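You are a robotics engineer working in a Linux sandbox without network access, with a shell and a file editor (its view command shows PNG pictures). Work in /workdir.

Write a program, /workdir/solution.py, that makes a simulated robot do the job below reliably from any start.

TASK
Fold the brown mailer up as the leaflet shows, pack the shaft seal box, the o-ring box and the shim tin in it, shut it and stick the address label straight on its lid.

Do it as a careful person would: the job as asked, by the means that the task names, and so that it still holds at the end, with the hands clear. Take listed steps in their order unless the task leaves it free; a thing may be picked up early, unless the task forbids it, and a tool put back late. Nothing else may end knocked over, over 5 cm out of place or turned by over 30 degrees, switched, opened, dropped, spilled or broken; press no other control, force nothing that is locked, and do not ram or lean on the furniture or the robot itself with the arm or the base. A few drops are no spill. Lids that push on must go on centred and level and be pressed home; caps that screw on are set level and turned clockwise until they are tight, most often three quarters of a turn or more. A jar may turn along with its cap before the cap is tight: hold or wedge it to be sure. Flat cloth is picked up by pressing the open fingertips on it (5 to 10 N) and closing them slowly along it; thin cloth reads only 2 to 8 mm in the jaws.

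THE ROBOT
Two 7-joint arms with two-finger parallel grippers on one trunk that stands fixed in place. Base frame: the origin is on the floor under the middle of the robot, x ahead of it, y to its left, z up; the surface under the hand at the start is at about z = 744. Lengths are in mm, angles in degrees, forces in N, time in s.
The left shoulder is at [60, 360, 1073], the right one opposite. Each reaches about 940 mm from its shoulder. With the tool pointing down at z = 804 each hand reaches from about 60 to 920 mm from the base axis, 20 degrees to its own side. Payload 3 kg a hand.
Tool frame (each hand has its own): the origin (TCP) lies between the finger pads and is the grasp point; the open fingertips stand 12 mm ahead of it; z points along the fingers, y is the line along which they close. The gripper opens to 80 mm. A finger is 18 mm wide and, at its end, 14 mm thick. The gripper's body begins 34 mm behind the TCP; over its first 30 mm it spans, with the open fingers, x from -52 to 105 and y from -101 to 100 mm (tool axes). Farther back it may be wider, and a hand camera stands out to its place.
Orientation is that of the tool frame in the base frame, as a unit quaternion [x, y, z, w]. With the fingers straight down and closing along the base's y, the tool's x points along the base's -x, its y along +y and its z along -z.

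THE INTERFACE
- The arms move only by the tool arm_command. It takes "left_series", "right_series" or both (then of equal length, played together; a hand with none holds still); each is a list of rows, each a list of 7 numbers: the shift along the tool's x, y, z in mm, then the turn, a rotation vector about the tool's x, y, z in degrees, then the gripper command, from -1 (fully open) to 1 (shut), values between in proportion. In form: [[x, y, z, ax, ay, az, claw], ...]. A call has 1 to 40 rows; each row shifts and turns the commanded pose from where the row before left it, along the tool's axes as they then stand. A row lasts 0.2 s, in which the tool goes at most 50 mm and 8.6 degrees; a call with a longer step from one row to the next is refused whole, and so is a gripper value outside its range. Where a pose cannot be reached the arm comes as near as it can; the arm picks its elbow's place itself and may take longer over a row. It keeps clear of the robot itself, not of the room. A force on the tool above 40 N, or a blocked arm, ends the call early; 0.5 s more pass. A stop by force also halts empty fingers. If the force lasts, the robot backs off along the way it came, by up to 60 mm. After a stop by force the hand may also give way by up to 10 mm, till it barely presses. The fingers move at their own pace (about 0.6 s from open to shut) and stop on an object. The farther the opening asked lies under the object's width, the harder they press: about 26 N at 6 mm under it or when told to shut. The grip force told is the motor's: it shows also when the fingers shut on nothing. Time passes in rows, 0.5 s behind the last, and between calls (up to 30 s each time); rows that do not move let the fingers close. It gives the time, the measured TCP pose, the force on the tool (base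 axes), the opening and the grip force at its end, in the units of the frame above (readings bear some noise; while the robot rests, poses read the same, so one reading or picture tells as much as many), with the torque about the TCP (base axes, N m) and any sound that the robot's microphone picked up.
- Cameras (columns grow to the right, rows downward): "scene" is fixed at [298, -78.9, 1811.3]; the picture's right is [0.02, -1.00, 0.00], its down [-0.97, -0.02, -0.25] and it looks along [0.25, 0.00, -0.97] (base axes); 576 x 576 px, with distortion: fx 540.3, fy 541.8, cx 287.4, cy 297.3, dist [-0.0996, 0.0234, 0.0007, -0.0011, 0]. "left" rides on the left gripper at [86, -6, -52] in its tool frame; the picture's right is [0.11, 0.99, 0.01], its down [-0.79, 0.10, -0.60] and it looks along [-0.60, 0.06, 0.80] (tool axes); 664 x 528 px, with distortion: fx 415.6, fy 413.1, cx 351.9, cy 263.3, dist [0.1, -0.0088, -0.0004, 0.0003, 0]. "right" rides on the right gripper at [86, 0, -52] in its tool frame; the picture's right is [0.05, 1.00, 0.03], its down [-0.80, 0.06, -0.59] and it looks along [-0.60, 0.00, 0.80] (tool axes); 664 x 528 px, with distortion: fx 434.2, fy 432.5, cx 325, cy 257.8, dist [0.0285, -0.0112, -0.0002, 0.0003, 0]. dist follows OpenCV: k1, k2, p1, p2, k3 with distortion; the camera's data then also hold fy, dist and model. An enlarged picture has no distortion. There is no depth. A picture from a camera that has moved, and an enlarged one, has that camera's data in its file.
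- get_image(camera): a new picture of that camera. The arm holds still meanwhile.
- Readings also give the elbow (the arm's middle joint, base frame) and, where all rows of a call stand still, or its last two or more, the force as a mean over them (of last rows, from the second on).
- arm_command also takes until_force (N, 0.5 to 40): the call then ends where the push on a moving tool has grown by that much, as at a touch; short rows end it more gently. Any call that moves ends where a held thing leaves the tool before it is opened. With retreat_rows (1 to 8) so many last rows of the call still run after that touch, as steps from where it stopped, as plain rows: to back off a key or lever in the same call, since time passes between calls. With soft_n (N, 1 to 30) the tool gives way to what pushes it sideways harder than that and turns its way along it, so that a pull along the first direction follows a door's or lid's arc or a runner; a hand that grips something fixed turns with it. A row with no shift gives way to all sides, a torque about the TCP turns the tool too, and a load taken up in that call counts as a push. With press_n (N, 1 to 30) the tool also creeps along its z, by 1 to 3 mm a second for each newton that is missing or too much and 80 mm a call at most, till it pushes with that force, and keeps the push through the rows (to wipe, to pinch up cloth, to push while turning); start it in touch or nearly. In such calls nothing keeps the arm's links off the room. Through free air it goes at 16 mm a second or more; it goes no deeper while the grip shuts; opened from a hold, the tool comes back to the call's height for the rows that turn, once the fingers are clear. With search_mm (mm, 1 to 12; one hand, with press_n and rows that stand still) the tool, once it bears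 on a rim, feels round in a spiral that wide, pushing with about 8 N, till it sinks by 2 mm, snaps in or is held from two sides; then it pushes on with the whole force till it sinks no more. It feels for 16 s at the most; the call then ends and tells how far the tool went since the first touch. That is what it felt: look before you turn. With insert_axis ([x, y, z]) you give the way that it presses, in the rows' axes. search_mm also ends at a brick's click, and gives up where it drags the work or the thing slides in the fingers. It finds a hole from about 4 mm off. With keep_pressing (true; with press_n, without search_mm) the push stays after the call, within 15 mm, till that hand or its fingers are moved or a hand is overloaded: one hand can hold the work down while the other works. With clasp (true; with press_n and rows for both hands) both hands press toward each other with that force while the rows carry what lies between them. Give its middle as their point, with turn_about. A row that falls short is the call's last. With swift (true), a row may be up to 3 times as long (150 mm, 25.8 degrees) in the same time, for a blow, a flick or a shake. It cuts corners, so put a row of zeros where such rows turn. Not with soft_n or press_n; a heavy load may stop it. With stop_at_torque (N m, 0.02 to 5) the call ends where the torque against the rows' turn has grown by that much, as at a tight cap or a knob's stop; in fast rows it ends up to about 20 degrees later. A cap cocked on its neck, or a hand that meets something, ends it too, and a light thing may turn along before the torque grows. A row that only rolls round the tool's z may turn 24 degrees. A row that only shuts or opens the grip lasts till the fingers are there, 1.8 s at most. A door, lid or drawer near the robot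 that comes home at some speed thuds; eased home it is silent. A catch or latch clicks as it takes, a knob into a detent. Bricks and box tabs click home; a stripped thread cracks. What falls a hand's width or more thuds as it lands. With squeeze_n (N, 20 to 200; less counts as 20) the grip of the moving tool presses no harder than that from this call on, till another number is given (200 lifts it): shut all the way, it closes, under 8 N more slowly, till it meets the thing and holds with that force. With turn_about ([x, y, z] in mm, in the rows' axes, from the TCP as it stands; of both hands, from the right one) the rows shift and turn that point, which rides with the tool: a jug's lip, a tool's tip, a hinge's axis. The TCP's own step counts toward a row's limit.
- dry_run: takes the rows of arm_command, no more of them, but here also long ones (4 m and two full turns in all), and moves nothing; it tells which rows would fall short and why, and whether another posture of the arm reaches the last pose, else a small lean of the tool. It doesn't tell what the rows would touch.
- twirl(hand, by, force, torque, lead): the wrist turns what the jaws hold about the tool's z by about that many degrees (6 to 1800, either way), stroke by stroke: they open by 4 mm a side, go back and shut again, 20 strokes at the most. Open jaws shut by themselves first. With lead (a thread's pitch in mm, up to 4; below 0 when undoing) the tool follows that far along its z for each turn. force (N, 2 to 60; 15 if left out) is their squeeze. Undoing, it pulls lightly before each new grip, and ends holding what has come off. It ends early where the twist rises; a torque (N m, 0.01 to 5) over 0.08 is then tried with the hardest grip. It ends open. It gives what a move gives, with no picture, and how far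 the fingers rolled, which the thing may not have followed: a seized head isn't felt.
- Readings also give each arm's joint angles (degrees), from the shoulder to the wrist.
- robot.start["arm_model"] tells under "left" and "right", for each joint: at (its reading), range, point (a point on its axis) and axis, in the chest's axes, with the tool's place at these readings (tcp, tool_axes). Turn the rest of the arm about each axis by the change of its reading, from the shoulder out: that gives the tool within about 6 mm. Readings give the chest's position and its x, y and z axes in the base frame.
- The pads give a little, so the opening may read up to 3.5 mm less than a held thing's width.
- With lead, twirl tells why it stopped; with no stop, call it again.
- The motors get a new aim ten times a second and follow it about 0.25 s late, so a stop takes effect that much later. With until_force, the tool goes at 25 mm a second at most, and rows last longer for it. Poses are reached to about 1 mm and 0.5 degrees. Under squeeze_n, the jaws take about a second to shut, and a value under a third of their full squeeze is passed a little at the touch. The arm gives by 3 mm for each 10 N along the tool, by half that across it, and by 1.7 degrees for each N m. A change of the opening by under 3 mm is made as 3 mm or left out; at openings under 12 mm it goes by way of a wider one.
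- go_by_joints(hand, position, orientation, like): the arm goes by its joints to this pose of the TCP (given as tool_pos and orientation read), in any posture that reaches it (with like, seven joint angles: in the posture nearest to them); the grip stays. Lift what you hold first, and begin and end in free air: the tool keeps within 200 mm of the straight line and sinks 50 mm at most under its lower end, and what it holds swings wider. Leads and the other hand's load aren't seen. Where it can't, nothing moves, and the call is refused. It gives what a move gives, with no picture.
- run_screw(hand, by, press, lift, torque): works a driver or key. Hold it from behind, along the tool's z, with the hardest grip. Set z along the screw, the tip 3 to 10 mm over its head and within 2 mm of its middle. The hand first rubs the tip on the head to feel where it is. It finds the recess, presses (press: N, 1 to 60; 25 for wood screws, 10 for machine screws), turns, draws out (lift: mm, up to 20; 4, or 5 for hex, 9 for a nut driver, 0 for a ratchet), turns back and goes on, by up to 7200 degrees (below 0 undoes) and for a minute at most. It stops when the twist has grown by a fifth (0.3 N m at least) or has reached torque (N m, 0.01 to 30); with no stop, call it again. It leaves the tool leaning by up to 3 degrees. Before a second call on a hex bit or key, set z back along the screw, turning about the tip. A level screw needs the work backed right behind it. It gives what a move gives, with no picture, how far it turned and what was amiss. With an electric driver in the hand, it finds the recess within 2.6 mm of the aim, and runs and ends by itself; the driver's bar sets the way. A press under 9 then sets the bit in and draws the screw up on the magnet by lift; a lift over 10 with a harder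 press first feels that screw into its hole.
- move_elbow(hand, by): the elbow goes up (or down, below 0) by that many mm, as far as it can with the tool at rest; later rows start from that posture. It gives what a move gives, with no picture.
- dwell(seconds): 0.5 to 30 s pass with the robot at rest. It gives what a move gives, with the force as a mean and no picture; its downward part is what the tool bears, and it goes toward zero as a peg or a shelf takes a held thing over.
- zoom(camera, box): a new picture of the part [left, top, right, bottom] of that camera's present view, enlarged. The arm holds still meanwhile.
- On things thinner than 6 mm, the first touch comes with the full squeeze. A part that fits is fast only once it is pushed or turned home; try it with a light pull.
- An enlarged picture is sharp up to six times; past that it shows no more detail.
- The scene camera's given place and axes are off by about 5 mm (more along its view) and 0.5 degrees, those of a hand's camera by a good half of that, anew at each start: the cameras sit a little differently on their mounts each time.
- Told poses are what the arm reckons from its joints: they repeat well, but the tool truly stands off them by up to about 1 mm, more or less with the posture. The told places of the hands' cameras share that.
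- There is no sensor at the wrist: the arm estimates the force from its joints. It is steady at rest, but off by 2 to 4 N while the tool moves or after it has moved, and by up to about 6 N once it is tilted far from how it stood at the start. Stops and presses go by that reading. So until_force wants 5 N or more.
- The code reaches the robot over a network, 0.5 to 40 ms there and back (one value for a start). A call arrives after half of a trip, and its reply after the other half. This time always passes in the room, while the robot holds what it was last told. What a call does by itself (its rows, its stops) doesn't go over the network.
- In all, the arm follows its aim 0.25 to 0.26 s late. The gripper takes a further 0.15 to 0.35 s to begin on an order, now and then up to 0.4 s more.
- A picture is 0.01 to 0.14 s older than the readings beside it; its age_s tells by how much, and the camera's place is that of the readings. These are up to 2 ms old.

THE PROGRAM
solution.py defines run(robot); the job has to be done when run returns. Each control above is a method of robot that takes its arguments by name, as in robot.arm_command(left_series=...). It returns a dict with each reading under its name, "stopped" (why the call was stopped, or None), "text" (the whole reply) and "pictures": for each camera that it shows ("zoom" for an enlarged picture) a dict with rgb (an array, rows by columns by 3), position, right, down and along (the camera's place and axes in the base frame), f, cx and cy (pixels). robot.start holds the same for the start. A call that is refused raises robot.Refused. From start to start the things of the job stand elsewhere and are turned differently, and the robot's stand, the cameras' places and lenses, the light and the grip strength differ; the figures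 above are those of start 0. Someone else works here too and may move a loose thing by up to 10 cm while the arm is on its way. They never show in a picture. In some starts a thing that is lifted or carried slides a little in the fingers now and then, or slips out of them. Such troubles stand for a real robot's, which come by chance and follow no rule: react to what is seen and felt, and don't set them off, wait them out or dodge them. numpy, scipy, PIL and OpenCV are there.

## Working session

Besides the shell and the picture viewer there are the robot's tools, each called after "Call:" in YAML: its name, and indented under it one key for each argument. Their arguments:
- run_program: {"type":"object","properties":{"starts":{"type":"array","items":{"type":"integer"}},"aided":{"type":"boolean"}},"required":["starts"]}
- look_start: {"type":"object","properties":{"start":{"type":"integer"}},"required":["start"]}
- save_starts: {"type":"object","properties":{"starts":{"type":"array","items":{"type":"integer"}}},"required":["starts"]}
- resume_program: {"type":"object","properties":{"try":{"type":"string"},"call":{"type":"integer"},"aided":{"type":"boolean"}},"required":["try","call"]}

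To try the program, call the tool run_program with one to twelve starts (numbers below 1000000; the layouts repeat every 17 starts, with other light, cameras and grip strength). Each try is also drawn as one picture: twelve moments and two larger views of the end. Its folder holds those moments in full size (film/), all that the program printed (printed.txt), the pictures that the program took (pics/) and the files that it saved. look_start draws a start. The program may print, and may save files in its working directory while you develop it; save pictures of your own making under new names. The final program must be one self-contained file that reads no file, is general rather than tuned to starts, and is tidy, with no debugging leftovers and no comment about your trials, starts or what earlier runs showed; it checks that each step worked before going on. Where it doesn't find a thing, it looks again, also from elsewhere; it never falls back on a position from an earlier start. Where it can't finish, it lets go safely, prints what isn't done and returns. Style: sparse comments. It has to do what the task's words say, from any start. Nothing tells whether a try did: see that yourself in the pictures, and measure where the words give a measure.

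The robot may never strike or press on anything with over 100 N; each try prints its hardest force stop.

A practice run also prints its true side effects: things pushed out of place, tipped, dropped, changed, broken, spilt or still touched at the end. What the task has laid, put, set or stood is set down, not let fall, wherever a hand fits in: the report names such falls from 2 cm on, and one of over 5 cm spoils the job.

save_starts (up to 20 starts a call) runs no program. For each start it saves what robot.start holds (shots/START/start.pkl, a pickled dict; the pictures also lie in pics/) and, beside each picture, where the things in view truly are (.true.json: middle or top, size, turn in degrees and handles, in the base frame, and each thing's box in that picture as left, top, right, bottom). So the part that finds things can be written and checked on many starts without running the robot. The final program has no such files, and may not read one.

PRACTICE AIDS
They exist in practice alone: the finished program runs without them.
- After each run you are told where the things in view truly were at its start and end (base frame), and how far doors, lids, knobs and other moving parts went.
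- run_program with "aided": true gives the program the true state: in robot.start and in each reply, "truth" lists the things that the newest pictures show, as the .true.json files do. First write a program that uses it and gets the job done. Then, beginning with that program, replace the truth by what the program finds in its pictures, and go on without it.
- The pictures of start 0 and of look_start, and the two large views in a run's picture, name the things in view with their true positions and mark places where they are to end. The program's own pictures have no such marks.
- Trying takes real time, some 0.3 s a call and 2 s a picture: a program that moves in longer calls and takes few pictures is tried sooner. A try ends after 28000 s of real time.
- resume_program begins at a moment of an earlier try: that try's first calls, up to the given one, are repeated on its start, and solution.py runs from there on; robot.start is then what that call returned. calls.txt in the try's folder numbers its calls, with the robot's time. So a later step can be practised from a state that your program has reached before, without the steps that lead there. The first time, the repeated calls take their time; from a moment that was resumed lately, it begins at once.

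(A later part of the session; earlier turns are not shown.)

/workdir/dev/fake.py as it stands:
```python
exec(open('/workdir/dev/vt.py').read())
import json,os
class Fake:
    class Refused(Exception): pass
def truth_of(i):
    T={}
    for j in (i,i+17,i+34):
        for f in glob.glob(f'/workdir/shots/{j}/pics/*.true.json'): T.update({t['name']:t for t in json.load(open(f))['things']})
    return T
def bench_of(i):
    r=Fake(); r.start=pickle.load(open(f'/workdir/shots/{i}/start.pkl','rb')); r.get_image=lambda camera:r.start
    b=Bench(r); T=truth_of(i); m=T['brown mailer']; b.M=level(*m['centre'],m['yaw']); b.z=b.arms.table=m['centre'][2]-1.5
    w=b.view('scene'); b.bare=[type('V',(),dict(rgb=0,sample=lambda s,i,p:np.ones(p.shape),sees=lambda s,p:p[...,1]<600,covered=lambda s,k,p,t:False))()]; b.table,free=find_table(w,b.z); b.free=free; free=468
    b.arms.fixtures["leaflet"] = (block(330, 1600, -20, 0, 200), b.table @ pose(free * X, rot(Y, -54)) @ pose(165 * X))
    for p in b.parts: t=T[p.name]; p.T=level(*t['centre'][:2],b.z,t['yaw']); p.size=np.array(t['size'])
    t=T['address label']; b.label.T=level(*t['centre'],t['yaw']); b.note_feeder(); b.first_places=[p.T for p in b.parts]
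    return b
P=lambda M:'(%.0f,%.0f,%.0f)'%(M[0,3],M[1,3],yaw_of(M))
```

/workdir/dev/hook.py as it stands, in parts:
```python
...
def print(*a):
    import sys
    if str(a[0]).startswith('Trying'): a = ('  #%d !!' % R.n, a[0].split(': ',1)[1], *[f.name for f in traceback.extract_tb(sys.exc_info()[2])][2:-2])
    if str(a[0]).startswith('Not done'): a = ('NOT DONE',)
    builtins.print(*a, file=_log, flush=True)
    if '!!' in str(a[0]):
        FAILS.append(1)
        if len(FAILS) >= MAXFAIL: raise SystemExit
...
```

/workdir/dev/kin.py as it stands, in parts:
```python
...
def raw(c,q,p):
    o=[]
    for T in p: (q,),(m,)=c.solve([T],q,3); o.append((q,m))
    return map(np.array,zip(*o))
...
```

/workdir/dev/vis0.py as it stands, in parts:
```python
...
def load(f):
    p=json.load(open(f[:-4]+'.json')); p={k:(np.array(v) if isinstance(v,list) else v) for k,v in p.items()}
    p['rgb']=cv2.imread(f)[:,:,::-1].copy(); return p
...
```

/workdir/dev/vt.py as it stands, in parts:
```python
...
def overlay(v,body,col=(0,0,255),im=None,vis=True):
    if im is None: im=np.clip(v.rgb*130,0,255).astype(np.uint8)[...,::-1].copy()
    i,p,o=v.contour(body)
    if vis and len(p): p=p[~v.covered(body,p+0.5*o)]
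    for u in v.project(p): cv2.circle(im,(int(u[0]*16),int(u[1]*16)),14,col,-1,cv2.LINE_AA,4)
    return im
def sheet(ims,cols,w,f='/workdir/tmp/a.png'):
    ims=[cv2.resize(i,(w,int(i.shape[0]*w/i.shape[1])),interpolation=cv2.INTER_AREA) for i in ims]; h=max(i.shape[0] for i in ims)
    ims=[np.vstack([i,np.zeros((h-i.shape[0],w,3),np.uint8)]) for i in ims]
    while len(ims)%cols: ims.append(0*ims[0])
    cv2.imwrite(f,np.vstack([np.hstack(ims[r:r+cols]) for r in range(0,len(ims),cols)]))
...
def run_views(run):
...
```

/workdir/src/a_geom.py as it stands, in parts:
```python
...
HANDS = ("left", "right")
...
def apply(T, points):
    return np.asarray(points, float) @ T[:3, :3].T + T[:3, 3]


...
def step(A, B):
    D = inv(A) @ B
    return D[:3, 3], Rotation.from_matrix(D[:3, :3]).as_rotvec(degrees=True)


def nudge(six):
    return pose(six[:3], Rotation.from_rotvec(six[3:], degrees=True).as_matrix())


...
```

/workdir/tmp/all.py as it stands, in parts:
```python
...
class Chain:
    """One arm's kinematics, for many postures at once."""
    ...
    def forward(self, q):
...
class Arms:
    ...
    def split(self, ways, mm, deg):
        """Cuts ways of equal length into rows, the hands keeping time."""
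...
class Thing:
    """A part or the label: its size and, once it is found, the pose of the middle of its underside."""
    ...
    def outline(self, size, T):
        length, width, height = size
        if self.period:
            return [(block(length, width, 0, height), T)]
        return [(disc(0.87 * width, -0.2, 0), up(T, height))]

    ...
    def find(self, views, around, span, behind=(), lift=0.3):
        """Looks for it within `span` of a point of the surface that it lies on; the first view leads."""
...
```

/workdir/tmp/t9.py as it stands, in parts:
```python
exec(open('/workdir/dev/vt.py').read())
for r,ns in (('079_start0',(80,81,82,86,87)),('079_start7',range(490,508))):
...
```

```bash
cd /workdir; cat dev/bad.sh; dev/bad.sh 082; grep feel runs/082*/log.txt | cut -c10- | sed 's/log.txt://' | tr '\n' ';'
```

```text
#!/bin/bash
# only the notable lines of the last run's logs
cd /workdir; n=${1:-$(ls runs | tail -1 | cut -c1-3)}
for d in runs/${n}_*; do echo "== ${d#runs/}"; sed -E 's/ r[RL][0-9]+\/[0-9]+!//g' $d/log.txt | awk '/^\[/{s=$1} /!|STOP|SHORT|heard|find|hand|label|end |NOT|Error|File|line /{print s, $0}' | tr -s ' ' | cut -c1-220; done
== 082_start0
[1] #67 SHORT [('right', '(-96,65,92,161,-80,68,-30)', ', approached as far as the arm can: row 1')]
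[2] #139 STOP row 19 (left hand): 40 N 
[4] #359 STOP row 4 (left hand): the held thing left the tool
[5] #392 STOP row 16 (right hand): 69 N 
[9] #489 !! the shaft seal box is not gripped
[12] #597 in hand [ 0.6 1.4 0.1 -0.8 -43.9] 0.84 86 1 0
[13] label [ 19.1 -0.1 -179. ] [19.6 0.4 1. ]
[13] end #636 t940 cpu 50 real 1990
== 082_start2
[0] #49 find o-ring box True err (0,-0,-0,1) size (-3,-2,-0)
[0] #49 find shaft seal box True err (0,1,-1,1) size (-4,-3,-0)
[3] #263 STOP row 10 (right hand): 40 N 
[4] #317 look 0.97 B89/90 L-12/-13 T3 sR94/90! feL84/86 beL84
[4] #332 look 0.98 sR94/90! sL47
[10] #524 look 0.96 ERR[1.7 0.1 0.4] t0 wL93/89!
[12] #605 in hand [ 3.8 2.5 0.3 0.1 -43.2] 0.86 84 -1 25
[13] label [ 17.8 -0. -179.5] [17.3 2.2 0. ]
[13] end #640 t947 cpu 48 real 1921
== 082_start3
[1] #72 SHORT [('left', '(-115,22,111,171,-51,27,-10)', ', approached as far as the arm can: row 1')]
[1] #74 SHORT [('left', '(-115,22,111,171,-51,27,-10)', ', approached as far as the arm can: row 1')]
[1] #75 SHORT [('left', '(-115,22,111,171,-51,27,-10)', ', approached as far as the arm can: row 1')]
[1] #77 SHORT [('left', '(-116,23,111,171,-52,27,-10)', ', approached as far as the arm can: row 1')]
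[1] #78 SHORT [('left', '(-116,23,111,171,-52,27,-10)', ', approached as far as the arm can: row 1')]
[1] #139 !! a pose is out of reach slide travel go
[1] #168 !! a pose is out of reach slide travel go
[1] #197 !! a pose is out of reach slide travel go
[1] NOT DONE
[1] end #204 t306 cpu 32 real 377
== 082_start4
[2] #132 STOP row 8 (left hand): the held thing left the tool
[2] #134 !! the o-ring box slipped out take clear_for make_room
[2] #142 find o-ring box True err (-3,2,-0,-0) size (4,-2,-0)
[2] #194 STOP row 8 (right hand): 40 N 
[3] #256 SHORT [('left', '(-89,33,126,166,-81,33,43)', ', approached as far as the arm can: row 1')]
[3] #269 !! a pose is out of reach play go
[3] #289 SHORT [('left', '(-80,50,123,165,-80,52,40)', ', approached as far as the arm can: row 1')]
[3] #361 SHORT [('left', '(48,1,-20,143,-148,-22,120)', 'row 4: joint 7 at its end (1 is at the shoulder); short by 30.0 mm and 0.0 degrees)')]
[3] #362 !! a pose was out of reach __exit__ folding rest travel go move <lambda>
[3] #364 SHORT [('left', '(164,10,-144,145,-142,-33,107)', 'row 3: joint 1, 6 at its end (1 is at the shoulder); short by 20.0 mm and 1.0 degrees)')]
[3] #365 !! a pose was out of reach stand_back travel go move <lambda>
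[3] end #365 t581 cpu 49 real 1037
== 082_start5
[1] #116 SHORT [('right', '(-86,73,91,161,-83,75,-27)', ', approached as far as the arm can: row 1')]
[2] #164 SHORT [('left', '(-72,12,76,135,-164,-33,84)', 'row 5: joint 5, 6 at its end (1 is at the shoulder); short by 36.0 mm and 2.0 degrees)')]
[3] #226 SHORT [('left', '(-105,38,103,166,-57,20,-36)', ', approached as far as the arm can: row 1')]
[3] #279 SHORT [('right', '(-16,49,58,115,-59,30,60)', 'row 10: the arm would meet the other arm; short by 16.0 mm and 1.0 degrees)')]
[3] #279 !! a pose was out of reach play go move <lambda>
[3] #298 SHORT [('left', '(-120,59,87,161,-82,60,-2)', ', approached as far as the arm can: row 1')]
[3] #351 SHORT [('right', '(-13,46,54,115,-54,26,58)', 'row 10: the arm would meet the other arm; short by 15.0 mm and 1.0 degrees)')]
[3] #351 !! a pose was out of reach play go move <lambda>
[5] #516 STOP row 14 (right hand): 40 N 
[12] #711 in hand [ 1.7 3.1 0.3 0. -42.6] 0.86 87 1 0
[13] label [ 18.2 0.7 -179.5] [18.2 1.8 0. ]
[13] end #748 t1113 cpu 75 real 2169
== 082_start6
[3] #257 SHORT [('left', '(-90,67,88,161,-84,68,30)', ', approached as far as the arm can: row 1')]
[3] #259 SHORT [('left', '(-90,67,88,161,-84,68,30)', ', approached as far as the arm can: row 1')]
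[3] #261 SHORT [('left', '(-90,67,88,161,-84,68,30)', ', approached as far as the arm can: row 1')]
[3] #262 SHORT [('left', '(-90,67,88,161,-84,68,30)', ', approached as far as the arm can: row 1')]
[3] #267 STOP row 10 (left hand): the held thing left the tool
[3] #268 SHORT [('left', '(-68,6,42,170,-34,7,-32)', ', approached as far as the arm can: row 1')]
[3] #271 !! the shim tin slipped out take clear_for make_room
[3] #285 SHORT [('left', '(-94,28,96,164,-58,33,17)', ', approached as far as the arm can: row 1')]
[3] #286 find shim tin False 
[3] #287 SHORT [('left', '(-94,28,96,164,-58,33,17)', ', approached as far as the arm can: row 1')]
[3] #296 SHORT [('left', '(-130,23,111,170,-52,28,-9)', ', approached as far as the arm can: row 1')]
[3] #298 SHORT [('left', '(-130,23,111,170,-52,28,-9)', ', approached as far as the arm can: row 1')]
[3] #299 SHORT [('left', '(-130,23,111,170,-52,28,-9)', ', approached as far as the arm can: row 1')]
[3] #301 SHORT [('left', '(-130,23,111,171,-52,28,-9)', ', approached as far as the arm can: row 1')]
[3] #302 SHORT [('left', '(-130,23,111,171,-52,28,-9)', ', approached as far as the arm can: row 1')]
[3] #309 !! the shim tin is not gripped take clear_for
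[10] #638 heard thud
[10] #638 STOP row 9 (left hand): the held thing left the tool
[10] #646 find shim tin False 
[10] #649 !! the shim tin is not in the mailer
[12] #744 in hand [ -0.1 3.8 0.2 -0.3 -42.9] 0.91 87 1 0
[13] #779 find address label False 
[13] label [311.1 269.6 12.6] [19.4 1.4 0. ]
[13] #779 !! the label is not seen on the lid
[13] end #779 t1132 cpu 77 real 2092
== 082_start7
[0] #55 find shim tin True err (1,-1,-0,-0) size (-3,-3,0)
[4] #317 look 0.80 B88/90 L-9/-15! T14 feL84/86 beL84
[4] #327 look 0.92 L-10/-15! sL48
[12] #594 in hand [ 0.9 0.8 0.3 0.3 -42.5] 0.91 86 1 0
[13] label [ 19.4 -2. -179.5] [19.9 -0.9 0. ]
[13] end #632 t926 cpu 48 real 2019
== 082_start9
[0] #49 find o-ring box True err (1,-2,0,0) size (-3,-2,1)
[2] #126 find o-ring box True err (-1,-0,0,0) size (-3,-2,1)
[3] #202 STOP row 4 (left hand): the arm was blocked (arm near the robot's body)
[3] #203 SHORT [('left', '(-94,20,101,168,-52,2,-33)', ', approached as far as the arm can: row 1')]
[3] #204 STOP row 17 (left hand): the arm was blocked (arm near the robot's body)
[3] #205 SHORT [('left', '(-89,17,97,168,-51,-2,-33)', ', approached as far as the arm can: row 1')]
[3] #206 STOP row 5 (left hand): the arm was blocked (arm near the robot's body)
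[3] #207 SHORT [('left', '(-86,14,95,168,-50,-5,-33)', ', approached as far as the arm can: row 1')]
[3] #208 STOP row 2 (left hand): the arm was blocked (arm near the robot's body)
[3] #208 !! an arm is blocked take carry play travel
[3] #209 SHORT [('left', '(-86,14,95,168,-50,-5,-33)', ', approached as far as the arm can: row 1')]
[3] #210 STOP stopped (left hand): the arm was blocked (arm near the robot's body)
[3] #210 !! an arm was stopped stand_back
[3] #211 SHORT [('left', '(-86,21,95,166,-52,-2,-30)', ', approached as far as the arm can: row 1')]
[3] #213 SHORT [('left', '(-86,51,88,161,-88,26,-8)', "row 1: the arm would meet the robot's body; short by 38.0 mm and 2.0 degrees)")]
[3] #214 !! a pose was out of reach stand_back travel go move <lambda>
[3] #215 SHORT [('left', '(-86,55,87,161,-89,29,-8)', "row 1: the arm would meet the robot's body; short by 43.0 mm and 2.0 degrees)")]
[3] #216 !! a pose was out of reach stand_back travel go move <lambda>
[3] end #216 t344 cpu 27 real 549
start0/  #43 feel 0.4 z744.1/744.5;start0/  #58 feel -0.1 0.0 z744.5/744.5;start2/  #43 feel -0.9 z737.1/736.5;start2/  #58 feel 0.6 0.2 z736.2/736.5;start3/  #49 feel 1.3 z746.6/747.5;start3/  #105 feel 0.6 0.3 z747.9/747.5;start4/  #45 feel -1.3 z734.6/733.5;start4/  #63 feel 0.7 0.7 z733.3/733.5;start5/  #47 feel -0.5 z742.7/742.5;start5/  #107 feel -0.1 0.4 z742.2/742.5;start6/  #40 feel 0.6 z749.2/749.5;start6/  #55 feel 0.2 0.2 z749.8/749.5;start6/  #73 feel 0.2 0.2 z749.8/749.5;start6/  #91 feel 0.6 0.2 z749.8/749.5;start6/  #109 feel 0.5 0.1 z749.8/749.5;start6/  #127 feel 0.4 0.0 z749.8/749.5;start7/  #48 feel 0.8 z739.4/739.5;start7/  #79 feel 0.0 0.2 z740.2/739.5;start9/  #43 feel 0.0 z745.9/745.5;start9/  #69 feel 0.3 -0.1 z745.9/745.5;
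```

```bash
cd /workdir && cat dev/q.py; cat dev/vt.py | head -30; cat dev/mv.sh; python3 dev/q.py 082_start9 195 204 left; dev/mv.sh 082_start9 195 204
```

```text
exec(open('/workdir/dev/kin.py').read().split("if __name__")[0])
run,a,z,h=sys.argv[1],int(sys.argv[2]),int(sys.argv[3]),sys.argv[4]
d=pickle.load(open(f'/workdir/runs/{run}/looks.pkl','rb')); c=Chain(d['ik'][0]['start'],h); last=None
calls=open(f'/workdir/runs/{run}/calls.txt').read().split('\n')
S={s['n']:s for s in d['ik']}
for n in range(a,z+1):
    line=[l for l in calls if l.strip().startswith(str(n)+' ') or l.strip().startswith(str(n)+':')]
    if line and ('elbow' in line[0] or 'joints' in line[0]) and h in line[0]: print('   ',line[0][:90])
    if n in S:
        r=S[n]['reading']; q=np.array(r[h+'_joint angles'])
        if last is None or np.abs(q-last).max()>1:
            e=c.solve([S[n]['arms']['aim'][h]])[0]
            print(n,I(r[h+'_tool_pos']),'q',I(q),'elbow',I(r[h+'_elbow']),I(c.forward(q[None])[1][0,3]),'easy',I(e[0]),I(c.forward(e)[1][0,3]))
        last=q
import sys,pickle,glob,time
src=''.join(open(f).read() for f in sorted(glob.glob('/workdir/src/*.py')))
exec(compile(src,'/workdir/tmp/all.py','exec')); open('/workdir/tmp/all.py','w').write(src)
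np.set_printoptions(precision=1,suppress=True,linewidth=220)
def overlay(v,body,col=(0,0,255),im=None,vis=True):
    if im is None: im=np.clip(v.rgb*130,0,255).astype(np.uint8)[...,::-1].copy()
    i,p,o=v.contour(body)
    if vis and len(p): p=p[~v.covered(body,p+0.5*o)]
    for u in v.project(p): cv2.circle(im,(int(u[0]*16),int(u[1]*16)),14,col,-1,cv2.LINE_AA,4)
    return im
def sheet(ims,cols,w,f='/workdir/tmp/a.png'):
    ims=[cv2.resize(i,(w,int(i.shape[0]*w/i.shape[1])),interpolation=cv2.INTER_AREA) for i in ims]; h=max(i.shape[0] for i in ims)
    ims=[np.vstack([i,np.zeros((h-i.shape[0],w,3),np.uint8)]) for i in ims]
    while len(ims)%cols: ims.append(0*ims[0])
    cv2.imwrite(f,np.vstack([np.hstack(ims[r:r+cols]) for r in range(0,len(ims),cols)]))
import json
def run_views(run):
    d=pickle.load(open(f'/workdir/runs/{run}/looks.pkl','rb'))
    fs=sorted((f for f in glob.glob(f'/workdir/runs/{run}/pics/*.png') if '/000_' not in f), key=lambda f:int(f.split('/')[-1].split('_')[0]))
    fs=fs[len(fs)-len(d['views']):]
    class L(dict):
        def __missing__(s,n):
            for v,f in zip(d['views'],fs):
                if v['n']==n:
                    p=json.load(open(f[:-3]+'json')); p['rgb']=cv2.imread(f)[...,::-1]
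                    w=View(v['camera'],p,v['mount'],v['balls']); w.rgb/=v['white']; w.file=f; w.n=n; w.truth=v.get('truth'); return w
    return L(),d
def state(run,i): return pickle.load(open(f'/workdir/runs/{run}/state_{i}.pkl','rb'))
#!/bin/bash
awk -v a=$2 -v b=$3 '{n=substr($1,2)+0; if(n>=a&&n<=b)print}' /workdir/runs/$1/moves.txt | sed 's/-0\b/0/g' | cut -c1-200
198 (463,356,1069) q (-114,66,116,145,-39,68,-48) elbow (17,640,1236) (17,640,1236) easy (-111,71,115,145,-44,72,-44) (26,655,1209)
199 (429,272,1044) q (-112,64,119,157,-45,56,-41) elbow (26,634,1247) (26,634,1247) easy (-106,75,115,156,-55,64,-34) (49,664,1191)
200 (422,251,1009) q (-111,61,115,161,-51,48,-38) elbow (39,629,1257) (39,629,1257) easy (-105,73,110,159,-61,59,-31) (61,664,1191)
202 (394,179,897) q (-94,20,101,168,-52,2,-33) elbow (134,459,1375) (134,459,1375) easy (-87,52,89,162,-89,31,-11) (154,607,1265)
204 (392,177,890) q (-89,17,97,168,-51,-2,-33) elbow (143,441,1378) (143,442,1378) easy (-85,50,87,162,-92,29,-8) (162,599,1271)
#198  l(-284,0,310) f(-1,1,1) g80 j33 R(283,-6,311) f(2,-1,3) g80 j32 M(0,0,0)/0 t0 
#199  L(-200,-33,285) f(-1,1,1) g44 j17 r(284,-6,310) f(2,-1,3) g80 j32 M(0,0,0)/0 t0 
#200  L(-179,-41,251) f(0,1,2) g44 j9 r(283,-6,310) f(2,-1,4) g80 j32 M(0,0,0)/0 t0 
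#201 move_elbow L(-179,-41,251) f(0,0,0) g44 j12 r(283,-6,310) f(2,-2,3) g80 j32 M(0,0,0)/0 t0 
#202  L(-108,-68,139) f(0,2,1) g44 j-5 r(285,-5,310) f(3,0,2) g80 j31 M(0,0,0)/0 t0 
#203 move_elbow L(-110,-68,139) f(0,-1,2) g44 j-5 r(284,-6,311) f(1,0,4) g80 j32 M(0,0,0)/0 t0 
#204  L(-106,-70,131) f(0,-1,0) g44 j-6 R(282,-7,311) f(1,1,2) g80 j32 M(0,0,0)/0 t0 
```

```bash
cd /workdir && grep -n "route\|aside" runs/082_start4/log.txt runs/082_start9/log.txt runs/082_start3/log.txt runs/082_start5/log.txt runs/082_start6/log.txt | cut -c10-; python3 dev/q.py 082_start4 252 270 left; python3 dev/q.py 082_start4 262 270 right; dev/mv.sh 082_start4 262 270;  python3 dev/q.py 082_start4 355 365 left
```

```text
start4/log.txt:4:  #51 route (379,-16,-104) -> (362,-13,-80)
start4/log.txt:9:  #112 route (365,-14,-82) -> (380,70,-75)
start4/log.txt:10:  #119 aside shim tin (624,191,-0) -> (620,540,-0)
start4/log.txt:11:  #131 aside o-ring box (619,299,139) -> (500,520,139)
start4/log.txt:14:  #139 route (365,-13,-82) -> (410,130,-75)
start4/log.txt:16:  #148 aside o-ring box (577,375,139) -> (500,520,139)
start4/log.txt:17:  #161 aside shaft seal box (432,347,43) -> (380,480,43)
start4/log.txt:22:  #237 route (407,129,-74) -> (440,70,-60)
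start4/log.txt:25:  #285 route (438,69,-60) -> (438,69,-60)
start9/log.txt:5:  #49 route (429,21,-133) -> (413,-7,-114)
start9/log.txt:6:  #56 aside shaft seal box (662,97,50) -> (660,480,50)
start9/log.txt:11:  #110 route (420,-9,-114) -> (470,70,-90)
start9/log.txt:12:  #119 aside shim tin (496,338,-0) -> (520,540,-0)
start9/log.txt:14:  #131 aside o-ring box (684,197,125) -> (780,460,125)
start9/log.txt:18:  #197 route (466,68,-89) -> (530,160,-75)
start3/log.txt:4:  #56 route (557,-10,43) -> (372,18,-106)
start3/log.txt:5:  #63 aside shim tin (562,286,-0) -> (560,500,-0)
start3/log.txt:11:  #85 aside shaft seal box (349,300,34) -> (400,560,34)
start5/log.txt:4:  #55 route (452,-4,-112) -> (415,-66,-79)
start5/log.txt:5:  #63 aside shaft seal box (404,226,79) -> (400,540,79)
start5/log.txt:6:  #79 aside shim tin (355,166,0) -> (380,440,0)
start5/log.txt:7:  #91 aside o-ring box (678,152,75) -> (680,560,75)
start5/log.txt:13:  #149 route (415,-64,-81) -> (470,70,-90)
start5/log.txt:18:  #222 route (464,70,-88) -> (530,160,-75)
start5/log.txt:25:  #304 aside shim tin (380,440,0) -> (560,520,0)
start5/log.txt:36:  #419 route (531,162,-75) -> (500,160,-105)
start5/log.txt:41:  #500 route (499,158,-106) -> (499,158,-106)
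start5/log.txt:45:  #528 route (499,157,-105) -> (499,157,-105)
start5/log.txt:48:  #554 route (500,158,-106) -> (590,250,-90)
start5/log.txt:55:  #651 route (592,251,-91) -> (500,100,-105)
start6/log.txt:4:  #46 route (526,-53,-77) -> (464,-23,-90)
start6/log.txt:17:  #168 route (471,-22,-87) -> (471,-22,-87)
start6/log.txt:18:  #177 aside shaft seal box (714,213,28) -> (640,480,28)
start6/log.txt:22:  #240 route (468,-21,-87) -> (530,160,-75)
start6/log.txt:23:  #247 aside o-ring box (591,298,131) -> (600,580,131)
start6/log.txt:28:  #266 aside shim tin (374,262,0) -> (340,540,0)
start6/log.txt:32:  #280 route (468,-21,-87) -> (530,130,-75)
start6/log.txt:46:  #395 route (530,131,-75) -> (500,130,-105)
start6/log.txt:55:  #533 route (501,129,-105) -> (470,160,-90)
start6/log.txt:75:  #683 route (474,160,-90) -> (500,100,-105)
252 (462,379,1056) q (-115,69,113,145,-43,70,-49) elbow (9,648,1218) (9,648,1218) easy (-114,70,113,145,-44,71,-48) (13,653,1209)
253 (410,272,1056) q (-117,66,125,161,-46,56,-28) elbow (-3,630,1246) (-2,630,1247) easy (-109,77,120,159,-57,67,-20) (32,666,1183)
255 (325,94,941) q (-97,28,134,166,-77,27,42) elbow (107,464,1379) (107,463,1379) easy (-71,57,109,165,-92,57,45) (214,571,1270)
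257 (325,93,826) q (-97,-12,138,149,-137,3,118) elbow (129,244,1370) (129,244,1371) easy (-46,33,78,159,-116,37,71) (249,440,1327)
263 (334,88,803) q (-114,-15,156,147,-139,7,119) elbow (153,233,1359) (153,233,1359) easy (-38,37,70,156,-120,39,73) (274,429,1310)
264 (345,83,783) q (-121,-19,163,144,-140,9,119) elbow (173,220,1346) (173,220,1346) easy (-34,42,64,153,-124,42,74) (299,431,1284)
263 (461,-197,1055) q (-94,58,114,147,-44,55,-27) elbow (120,-615,1267) (120,-615,1268) easy (-89,67,112,146,-51,62,-22) (140,-637,1226)
#262 move_elbow L(-74,-84,81) f(0,-2,1) g44 j-12 r(239,-111,309) f(-1,0,0) g80 j36 M(0,0,0)/0 t0 
#263  L(-65,-78,57) f(-1,-2,1) g44 j-15 r(238,-111,309) f(0,-1,-1) g80 j36 M(0,0,0)/0 t0 
#264  L(-55,-71,37) f(1,-1,1) g44 j-19 r(239,-111,309) f(-1,-1,-1) g80 j36 M(0,0,0)/0 t0 
#265  L(-55,-71,37) f(0,-2,2) g3 j-19 r(239,-111,309) f(-1,-1,0) g80 j36 M(0,0,0)/0 t0 
#266  L(-55,-71,37) f(1,-1,0) g3 j-19 r(239,-111,309) f(-1,-1,0) g80 j36 M(0,0,0)/0 t0 
#270  L(-56,-71,37) f(1,-1,0) g23 j-19 r(238,-110,309) f(-1,-1,0) g80 j36 M(0,1,0)/0 t0 
355 (358,92,783) q (-41,47,59,149,-115,24,58) elbow (302,477,1259) (302,477,1259) easy (-46,52,62,150,-115,30,54) (303,504,1236)
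357 (352,103,818) q (-48,39,66,154,-107,20,54) elbow (267,477,1297) (267,477,1297) easy (-53,47,69,155,-107,28,50) (272,512,1269)
359 (349,108,836) q (-58,45,74,157,-103,27,47) elbow (254,520,1282) (254,520,1282) easy (-58,44,74,157,-103,27,47) (254,517,1284)
361 (345,115,917) q (48,1,-20,143,-148,-22,120) elbow (137,316,1387) (137,316,1387) easy (-78,56,97,163,-85,41,31) (195,594,1257)
364 (346,150,969) q (164,10,-144,145,-142,-33,107) elbow (86,317,1396) (86,317,1396) easy (-90,70,108,167,-75,55,18) (139,649,1203)
```

```bash
cd /workdir && export OMP_NUM_THREADS=1 && sed -n 200,203p runs/082_start9/calls.txt | cut -c1-200; cat > tmp/drift.py <<'EOF'
exec(open('/workdir/dev/kin.py').read().split("if __name__")[0])
rows=[]
for run in glob.glob('/workdir/runs/08[02]_*'):
    d=pickle.load(open(run+'/looks.pkl','rb'))['ik']
    for h in HANDS:
        c=Chain(d[0]['start'],h)
        for a,b in zip(d,d[1:]):
            if b['n']!=a['n']+1: continue
            qa,qb=(np.array(s['reading'][h+'_joint angles']) for s in (a,b))
            if np.abs(qa-qb).max()<2 or qa[1]<15 or qa[5]<8: continue
            A,B=c.forward(np.array([qa,qb]))[0]; s=np.concatenate(step(A,B))
            q,m=raw(c,qa,[A@nudge(s*t) for t in np.linspace(0,1,9)[1:]])
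            rows.append((q[:,3].max(),np.abs(q[-1]-qb).max(),q[:,5].min(),q[:,1].min()))
r=np.array(rows)
for lo in [0,120,140,146,150,152,154,156,158,160,162,164,166,168]:
    hi={0:120,120:140,140:146,146:150}.get(lo,lo+2); k=r[(r[:,0]>=lo)&(r[:,0]<hi)]
    if len(k): print(lo,len(k),np.percentile(k[:,1],[50,90,100]))
print(r[(r[:,1]>12)])
print(c.points, c.tool, c.zero)
EOF
python3 tmp/drift.py
```

```text
200 321.4 s arm_command
201 322.5 s move_elbow
202 324.7 s arm_command
203 325.6 s move_elbow
0 590 [0.4 0.9 3.3]
120 790 [ 0.3  1.  10. ]
140 361 [ 0.4  1.6 14.1]
146 241 [ 0.4  1.8 10.4]
150 74 [ 0.4  1.6 11. ]
152 106 [ 0.3  1.3 16.8]
154 87 [0.4 2.6 7.4]
156 63 [ 0.4  2.7 10.6]
158 32 [0.5 5.4 6.8]
160 27 [  1.4  13.3 143.9]
162 17 [  0.2  38.8 128.3]
164 4 [  7.7 113.5 158. ]
166 27 [109.9 111.  136.7]
168 3 [  3.9 208.4 259.5]
[[162.2  14.7  47.7  49.3]
 [163.8  48.5  35.2  36.3]
 [167.4 104.8  50.8  41.3]
 [153.5  16.8  37.7  56.4]
 [163.1  26.   48.5  45.9]
 [167.9 136.7  30.   62.5]
 [167.6  39.9  28.5  52.4]
 [166.4  33.4  20.9  43.8]
 [165.9 158.   18.4  42.6]
 [161.9 119.2  27.1  43. ]
 [166.9 114.5  48.9  50.8]
 [163.9 128.3  25.5  41.1]
 [168.2 259.5  28.5  49.9]
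 [140.9  12.1  34.1  53.7]
 [161.9 143.9  28.5  44.9]
 [163.   32.3  38.5  38.4]
 [142.5  12.1  34.2  48.8]
 [171.   14.4  29.4  41.5]
 [145.8  14.1  38.7  61.3]
 [162.2  16.6  47.9  49.4]
 [166.8  53.2  24.3  48.9]
 [166.6  52.4  33.2  57.8]
 [166.4  53.   33.8  58.5]
 [166.3 110.1  43.3  44.2]
 [166.4 110.1  41.6  42.5]
 [166.5 110.5  41.4  42.2]
 [166.3 110.3  41.5  42.2]
 [166.4 110.2  41.6  42.5]
 [166.3 110.5  41.7  42.4]
 [166.3 107.9  43.3  44.2]
 [166.3 109.   41.7  42.4]
 [166.3 109.3  41.1  42.1]
 [166.5 106.8  42.1  43. ]
 [166.3 110.3  41.6  42.4]
 [166.4 109.9  42.   42.8]
 [166.4 111.1  41.4  42.2]
 [166.2 105.7  42.2  43.1]
 [166.5 111.   41.7  42.5]
 [166.3 109.5  41.6  42.5]
 [166.4 110.3  41.4  42.3]
 [166.3 110.5  41.9  42.6]
 [161.6  20.6  46.1  45.4]
 [143.6  12.8  35.4  56.8]]
[[  59.9 -360.2 1073.1]
 [  59.9 -360.2 1073.1]
 [   6.  -400.  1381.9]
 [  65.7 -345.8 1399.3]
 [ 342.3 -100.6 1266.7]
 [ 342.3 -100.6 1266.7]
 [ 408.4  -42.6 1159.7]] [[  -1.    -0.    -0.   408.4]
 [  -0.     1.    -0.   -42.7]
 [   0.    -0.    -1.  1059.7]
 [   0.     0.     0.     1. ]] [ 36.4 -12.2   5.7 134.1   1.4  58.2  41.2]
```

```bash
cd /workdir && dev/mv.sh 082_start6 300 310; sed -n '/^\[1\]/,/^\[2\]/p' runs/082_start6/log.txt; dev/mv.sh 082_start6 54 60; dev/mv.sh 082_start6 75 76;  dev/mv.sh 082_start6 93 94; dev/mv.sh 082_start6 111 112; tail -5 runs/082_start6/log.txt; dev/mv.sh 082_start0 390 395;  dev/mv.sh 082_start5 514 519
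```

```text
#300  L(-407,-88,89) f(0,0,1) g60 j-11 r(459,-15,318) f(3,2,0) g80 j44 M(0,0,0)/0 t0 
#301 move_elbow L(-407,-88,89) f(0,0,1) g60 j-11 r(459,-15,318) f(3,2,1) g80 j44 M(0,0,0)/0 t0 
#302 move_elbow L(-407,-88,89) f(0,0,1) g60 j-11 r(459,-15,318) f(3,2,0) g80 j44 M(0,0,0)/0 t0 
#303  L(-407,-88,29) f(0,0,2) g60 j-9 r(459,-15,318) f(1,2,2) g80 j44 M(0,0,0)/0 t0 
#304 move_elbow L(-406,-88,29) f(-1,0,2) g60 j-9 r(459,-15,318) f(1,3,2) g80 j44 M(0,0,0)/0 t0 
#305  L(-407,-88,16) f(0,0,2) g60 j-12 r(459,-15,318) f(0,2,1) g80 j44 M(0,0,0)/0 t0 
#306 move_elbow L(-407,-88,15) f(1,0,2) g60 j-14 r(459,-15,318) f(0,2,2) g80 j44 M(0,0,0)/0 t0 
#307  L(-407,-88,9) f(1,0,3) g60 j-16 r(459,-15,318) f(0,1,1) g80 j44 M(0,0,0)/0 t0 
#308 move_elbow L(-407,-88,8) f(1,0,2) g60 j-16 r(459,-15,318) f(0,1,1) g80 j44 M(0,0,0)/0 t0 
#309  L(-407,-88,8) f(1,0,2) g0 j-16 r(459,-15,318) f(0,1,1) g80 j44 M(0,0,0)/0 t0 
#310 move_elbow L(-407,-88,8) f(1,0,3) g0 j-16 r(459,-15,318) f(0,1,1) g80 j44 M(0,0,0)/0 t0 
[1] #46 t81 (342,63,10) z749.8
  #46 route (526,-53,-77) -> (464,-23,-90)
  #55 feel 0.2 0.2 z749.8/749.5
  #59 look 0.97 moved(-1,7,1)
  #73 feel 0.2 0.2 z749.8/749.5
  #77 look 0.98 moved(-0,6,1)
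  #91 feel 0.6 0.2 z749.8/749.5
  #95 look 0.97 moved(-0,6,1)
  #109 feel 0.5 0.1 z749.8/749.5
  #113 look 0.97 moved(-1,6,1)
  #127 feel 0.4 0.0 z749.8/749.5
  #131 look 0.97 moved(-1,6,1)
  #165 look 0.97 F75
[2] #168 t233 
#54  L(-160,82,8) f(0,0,1) g0 j39 R(161,-82,9) f(1,0,2) g0 j36 M(1,-1,0)/0 t0 
#55  L(-160,81,-1) f(-3,-1,16) g0 j38 R(160,-82,-1) f(3,-2,14) g0 j36 M(1,-1,0)/0 t0 
#56  L(-160,81,0) f(0,0,3) g0 j38 R(161,-82,0) f(2,1,1) g0 j36 M(1,-1,0)/0 t0 
#57  L(-179,56,0) f(0,0,2) g0 j40 R(91,-161,0) f(2,1,2) g0 j32 M(-43,-46,0)/-11 t0 
#58  L(-160,81,0) f(0,0,1) g0 j40 R(159,-81,1) f(1,1,2) g0 j30 M(-1,7,0)/2 t0 
#59  L(-160,81,110) f(0,0,0) g0 j48 R(160,-81,109) f(0,2,2) g0 j20 M(-1,7,0)/2 t0 
#75  L(-154,74,0) f(0,0,2) g0 j40 R(155,-88,0) f(1,2,2) g0 j31 M(1,-1,0)/0 t0 
#76  L(-160,81,1) f(0,-1,1) g0 j41 R(160,-81,1) f(2,1,3) g0 j30 M(0,6,0)/2 t0 
#93  L(-154,74,1) f(1,1,1) g0 j42 R(154,-87,0) f(0,0,3) g0 j32 M(1,-1,0)/0 t0 
#94  L(-159,82,2) f(1,0,1) g0 j42 R(161,-80,1) f(1,2,3) g0 j30 M(0,6,0)/2 t0 
#111  L(-154,75,1) f(-1,0,1) g0 j43 R(154,-86,-1) f(1,1,1) g0 j32 M(0,-1,0)/0 t0 
#112  L(-160,81,2) f(0,-1,1) g0 j43 R(160,-80,0) f(0,2,1) g0 j30 M(-1,6,0)/2 t0 
  #773 look 0.99 rR92/79!
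  #779 find address label False 
  label [311.1 269.6  12.6] [19.4  1.4  0. ]
  #779 !! the label is not seen on the lid
end #779 t1132 cpu 77 real 2092
#390  l(-91,-33,41) f(1,0,13) g10 j29 R(45,89,206) f(-4,-2,0) g44 j49 M(-1,0,0)/0 t0 
#391  l(-91,-33,41) f(2,1,12) g10 j29 R(45,90,206) f(-3,-3,-1) g3 j49 M(-1,0,0)/0 t0 
#392  l(-91,-33,40) f(1,1,2) g10 j29 R(45,156,44) f(-1,-1,3) g3 j45 M(-1,-1,0)/0 t0 B87 L-113 T132
#393  L(-91,-33,40) f(2,0,10) g10 j29 R(45,154,42) f(1,0,12) g3 j44 M(-1,-1,0)/0 t0 L-116
#394  l(-91,-33,40) f(1,0,13) g10 j29 R(45,160,134) f(-3,-4,-1) g3 j47 M(0,0,0)/0 t0 L-68 T84
#395  l(-91,-33,40) f(1,1,13) g10 j29 R(45,161,134) f(-2,-1,-2) g50 j47 M(0,0,0)/0 t0 B89 T78
#514  l(-90,-33,39) f(-2,-1,14) g10 j35 R(45,90,206) f(0,1,0) g44 j43 M(0,2,0)/0 t0 
#515  l(-90,-33,39) f(-1,1,12) g10 j35 R(45,90,206) f(0,1,1) g3 j43 M(0,1,0)/0 t0 
#516  l(-90,-34,39) f(-1,-1,1) g10 j35 R(45,155,44) f(-1,2,3) g3 j36 M(-1,0,0)/0 t0 L-114 T132
#517  L(-89,-33,39) f(-2,-4,9) g10 j35 R(46,155,42) f(2,2,10) g3 j35 M(-1,0,0)/0 t0 
#518  l(-89,-32,39) f(-1,-2,10) g10 j35 R(45,161,134) f(1,0,0) g3 j43 M(0,3,0)/0 t0 L-68 T85
#519  l(-89,-32,39) f(-1,-2,11) g10 j35 R(45,161,135) f(0,1,1) g50 j43 M(1,2,0)/0 t0 T78
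```

```bash
cd /workdir && export OMP_NUM_THREADS=1; dev/mv.sh 082_start0 137 141; dev/mv.sh 082_start4 192 196; dev/mv.sh 082_start2 261 265; dev/mv.sh 082_start0 357 360; cat > tmp/l.py <<'EOF'
exec(open('/workdir/dev/vt.py').read())
V,d=run_views('082_start6'); S=d['ik'][-1]; M=S['M']
vs=[V[778],V[779]]
t=Thing("address label", paleness, (60, 85, 0.2), (0.7, 0.7, 0.001), 180)
_f=fit
def fit(*a,**k):
    r=_f(*a,**k); print(a[3][:4],r); return r
_s=search
def search(*a):
    r=_s(*a); print([round(x[0],2) for x in r]); return r
top=apply(M,(20,0,64.5)); print(top)
for c in (paleness,whiteness):
    t.colour=c; print(t.find(vs,top,(120,120),lift=1))
sheet([overlay(v,t.outline(t.size,t.T)) for v in vs],2,450)
EOF
python3 tmp/l.py
```

```text
#137  L(-45,-10,29) f(0,-2,0) g80 j24 r(37,239,68) f(-3,0,1) g80 j18 M(-3,-2,7)/0 t7 
#138  L(-44,-8,3) f(-1,0,13) g80 j22 r(37,239,67) f(-3,0,0) g80 j18 M(-2,-1,0)/0 t0 B9 L6
#139  l(-44,-8,3) f(0,0,0) g80 j22 R(54,-23,177) f(-3,1,1) g80 j29 M(-1,-4,0)/-1 t0 B96 L8
#140  L(-44,-8,3) f(-1,1,16) g80 j22 R(54,-26,176) f(-1,3,4) g80 j29 M(-1,-4,0)/-1 t0 
#141  l(-44,-8,3) f(-1,0,16) g80 j21 R(83,182,208) f(-3,0,0) g80 j30 M(-2,-4,0)/0 t0 B45 L0
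#192  l(-35,241,67) f(1,-3,1) g80 j17 R(44,-9,29) f(-1,-2,0) g80 j27 M(0,0,7)/0 t7 
#193  l(-35,241,67) f(0,-3,0) g80 j17 R(45,-8,3) f(5,-3,18) g80 j25 M(0,0,0)/0 t0 B9 L6
#194  L(-33,168,151) f(0,-5,0) g80 j16 r(45,-8,6) f(0,-5,4) g80 j26 M(1,-1,3)/1 t3 B36 L8
#195 move_elbow L(-34,169,149) f(0,-3,0) g80 j20 r(44,-8,5) f(0,-2,3) g80 j26 M(0,-1,2)/1 t2 
#196  L(-54,-26,176) f(-1,-3,4) g80 j-36 R(44,-7,3) f(4,-2,20) g80 j25 M(0,0,0)/1 t0 B98
#261  l(-54,-61,37) f(2,1,9) g3 j24 R(92,-19,24) f(-1,0,2) g16 j38 M(3,-1,0)/0 t0 iR104
#262  l(-55,-61,37) f(-1,0,7) g3 j24 R(92,-19,24) f(1,1,2) g9 j39 M(3,-1,0)/0 t0 iR109
#263  l(-56,-60,37) f(0,0,-1) g3 j24 R(91,-18,19) f(2,1,1) g10 j38 M(2,-2,0)/0 t0 B88 rR85 iR95
#264  L(-56,-60,37) f(-4,-2,8) g3 j24 R(91,-18,19) f(7,0,17) g10 j38 M(2,-2,0)/0 t0 
#265  l(-55,-60,37) f(-5,-1,8) g3 j24 R(90,-20,24) f(0,1,2) g16 j39 M(2,-2,0)/0 t0 
#357  L(-91,-19,21) f(-8,-6,31) g10 j45 r(56,-60,36) f(-2,-1,6) g3 j31 M(-1,0,0)/0 t0 
#358  L(-90,-20,23) f(0,0,0) g16 j45 r(56,-60,36) f(-2,-2,6) g3 j31 M(-1,0,0)/0 t0 rL73 iL100
#359  L(-91,-20,23) f(-2,-1,1) g10 j45 r(56,-59,36) f(-2,-2,-1) g3 j31 M(0,0,0)/0 t0 rL76 iL103
#360  L(-91,-19,24) f(-4,-1,0) g10 j45 R(55,-59,36) f(3,-4,5) g3 j31 M(-2,1,0)/0 t0 
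[497.8  78.4 815.8]
[0.52, 0.52, 0.45, 0.42, 0.38]
[417.8 168.4 815.8  90. ] (array([415.7, 171.8, 815.2,  74.2,  60. ,  85.1,   0.2]), np.float64(0.22395833333333334), 192)
[411.8  30.4 815.8  10. ] (array([414. ,  26.3, 815.7,  10.5,  60. ,  85. ,   0.2]), np.float64(0.1695906432748538), 171)
[587.8  22.4 815.8   0. ] (array([587.8,  22.4, 815.8,   0. ,  60. ,  85. ,   0.2]), np.float64(0.0), 171)
[401.8  78.4 815.8 170. ] (array([400.4,  71.2, 815. , 164.5,  60. ,  85. ,   0.2]), np.float64(0.3385416666666667), 192)
[405.8 108.4 815.8   0. ] (array([402. , 110.6, 815.8,   6.3,  60.1,  85. ,   0.2]), np.float64(0.18229166666666666), 192)
False
[0.85, 0.6, 0.58, 0.51, 0.46]
[497.8  78.4 815.8  70. ] (array([498.1,  78.5, 814.2,  74.5,  60.3,  85.1,   0.2]), np.float64(0.9583333333333334), 192)
True
```

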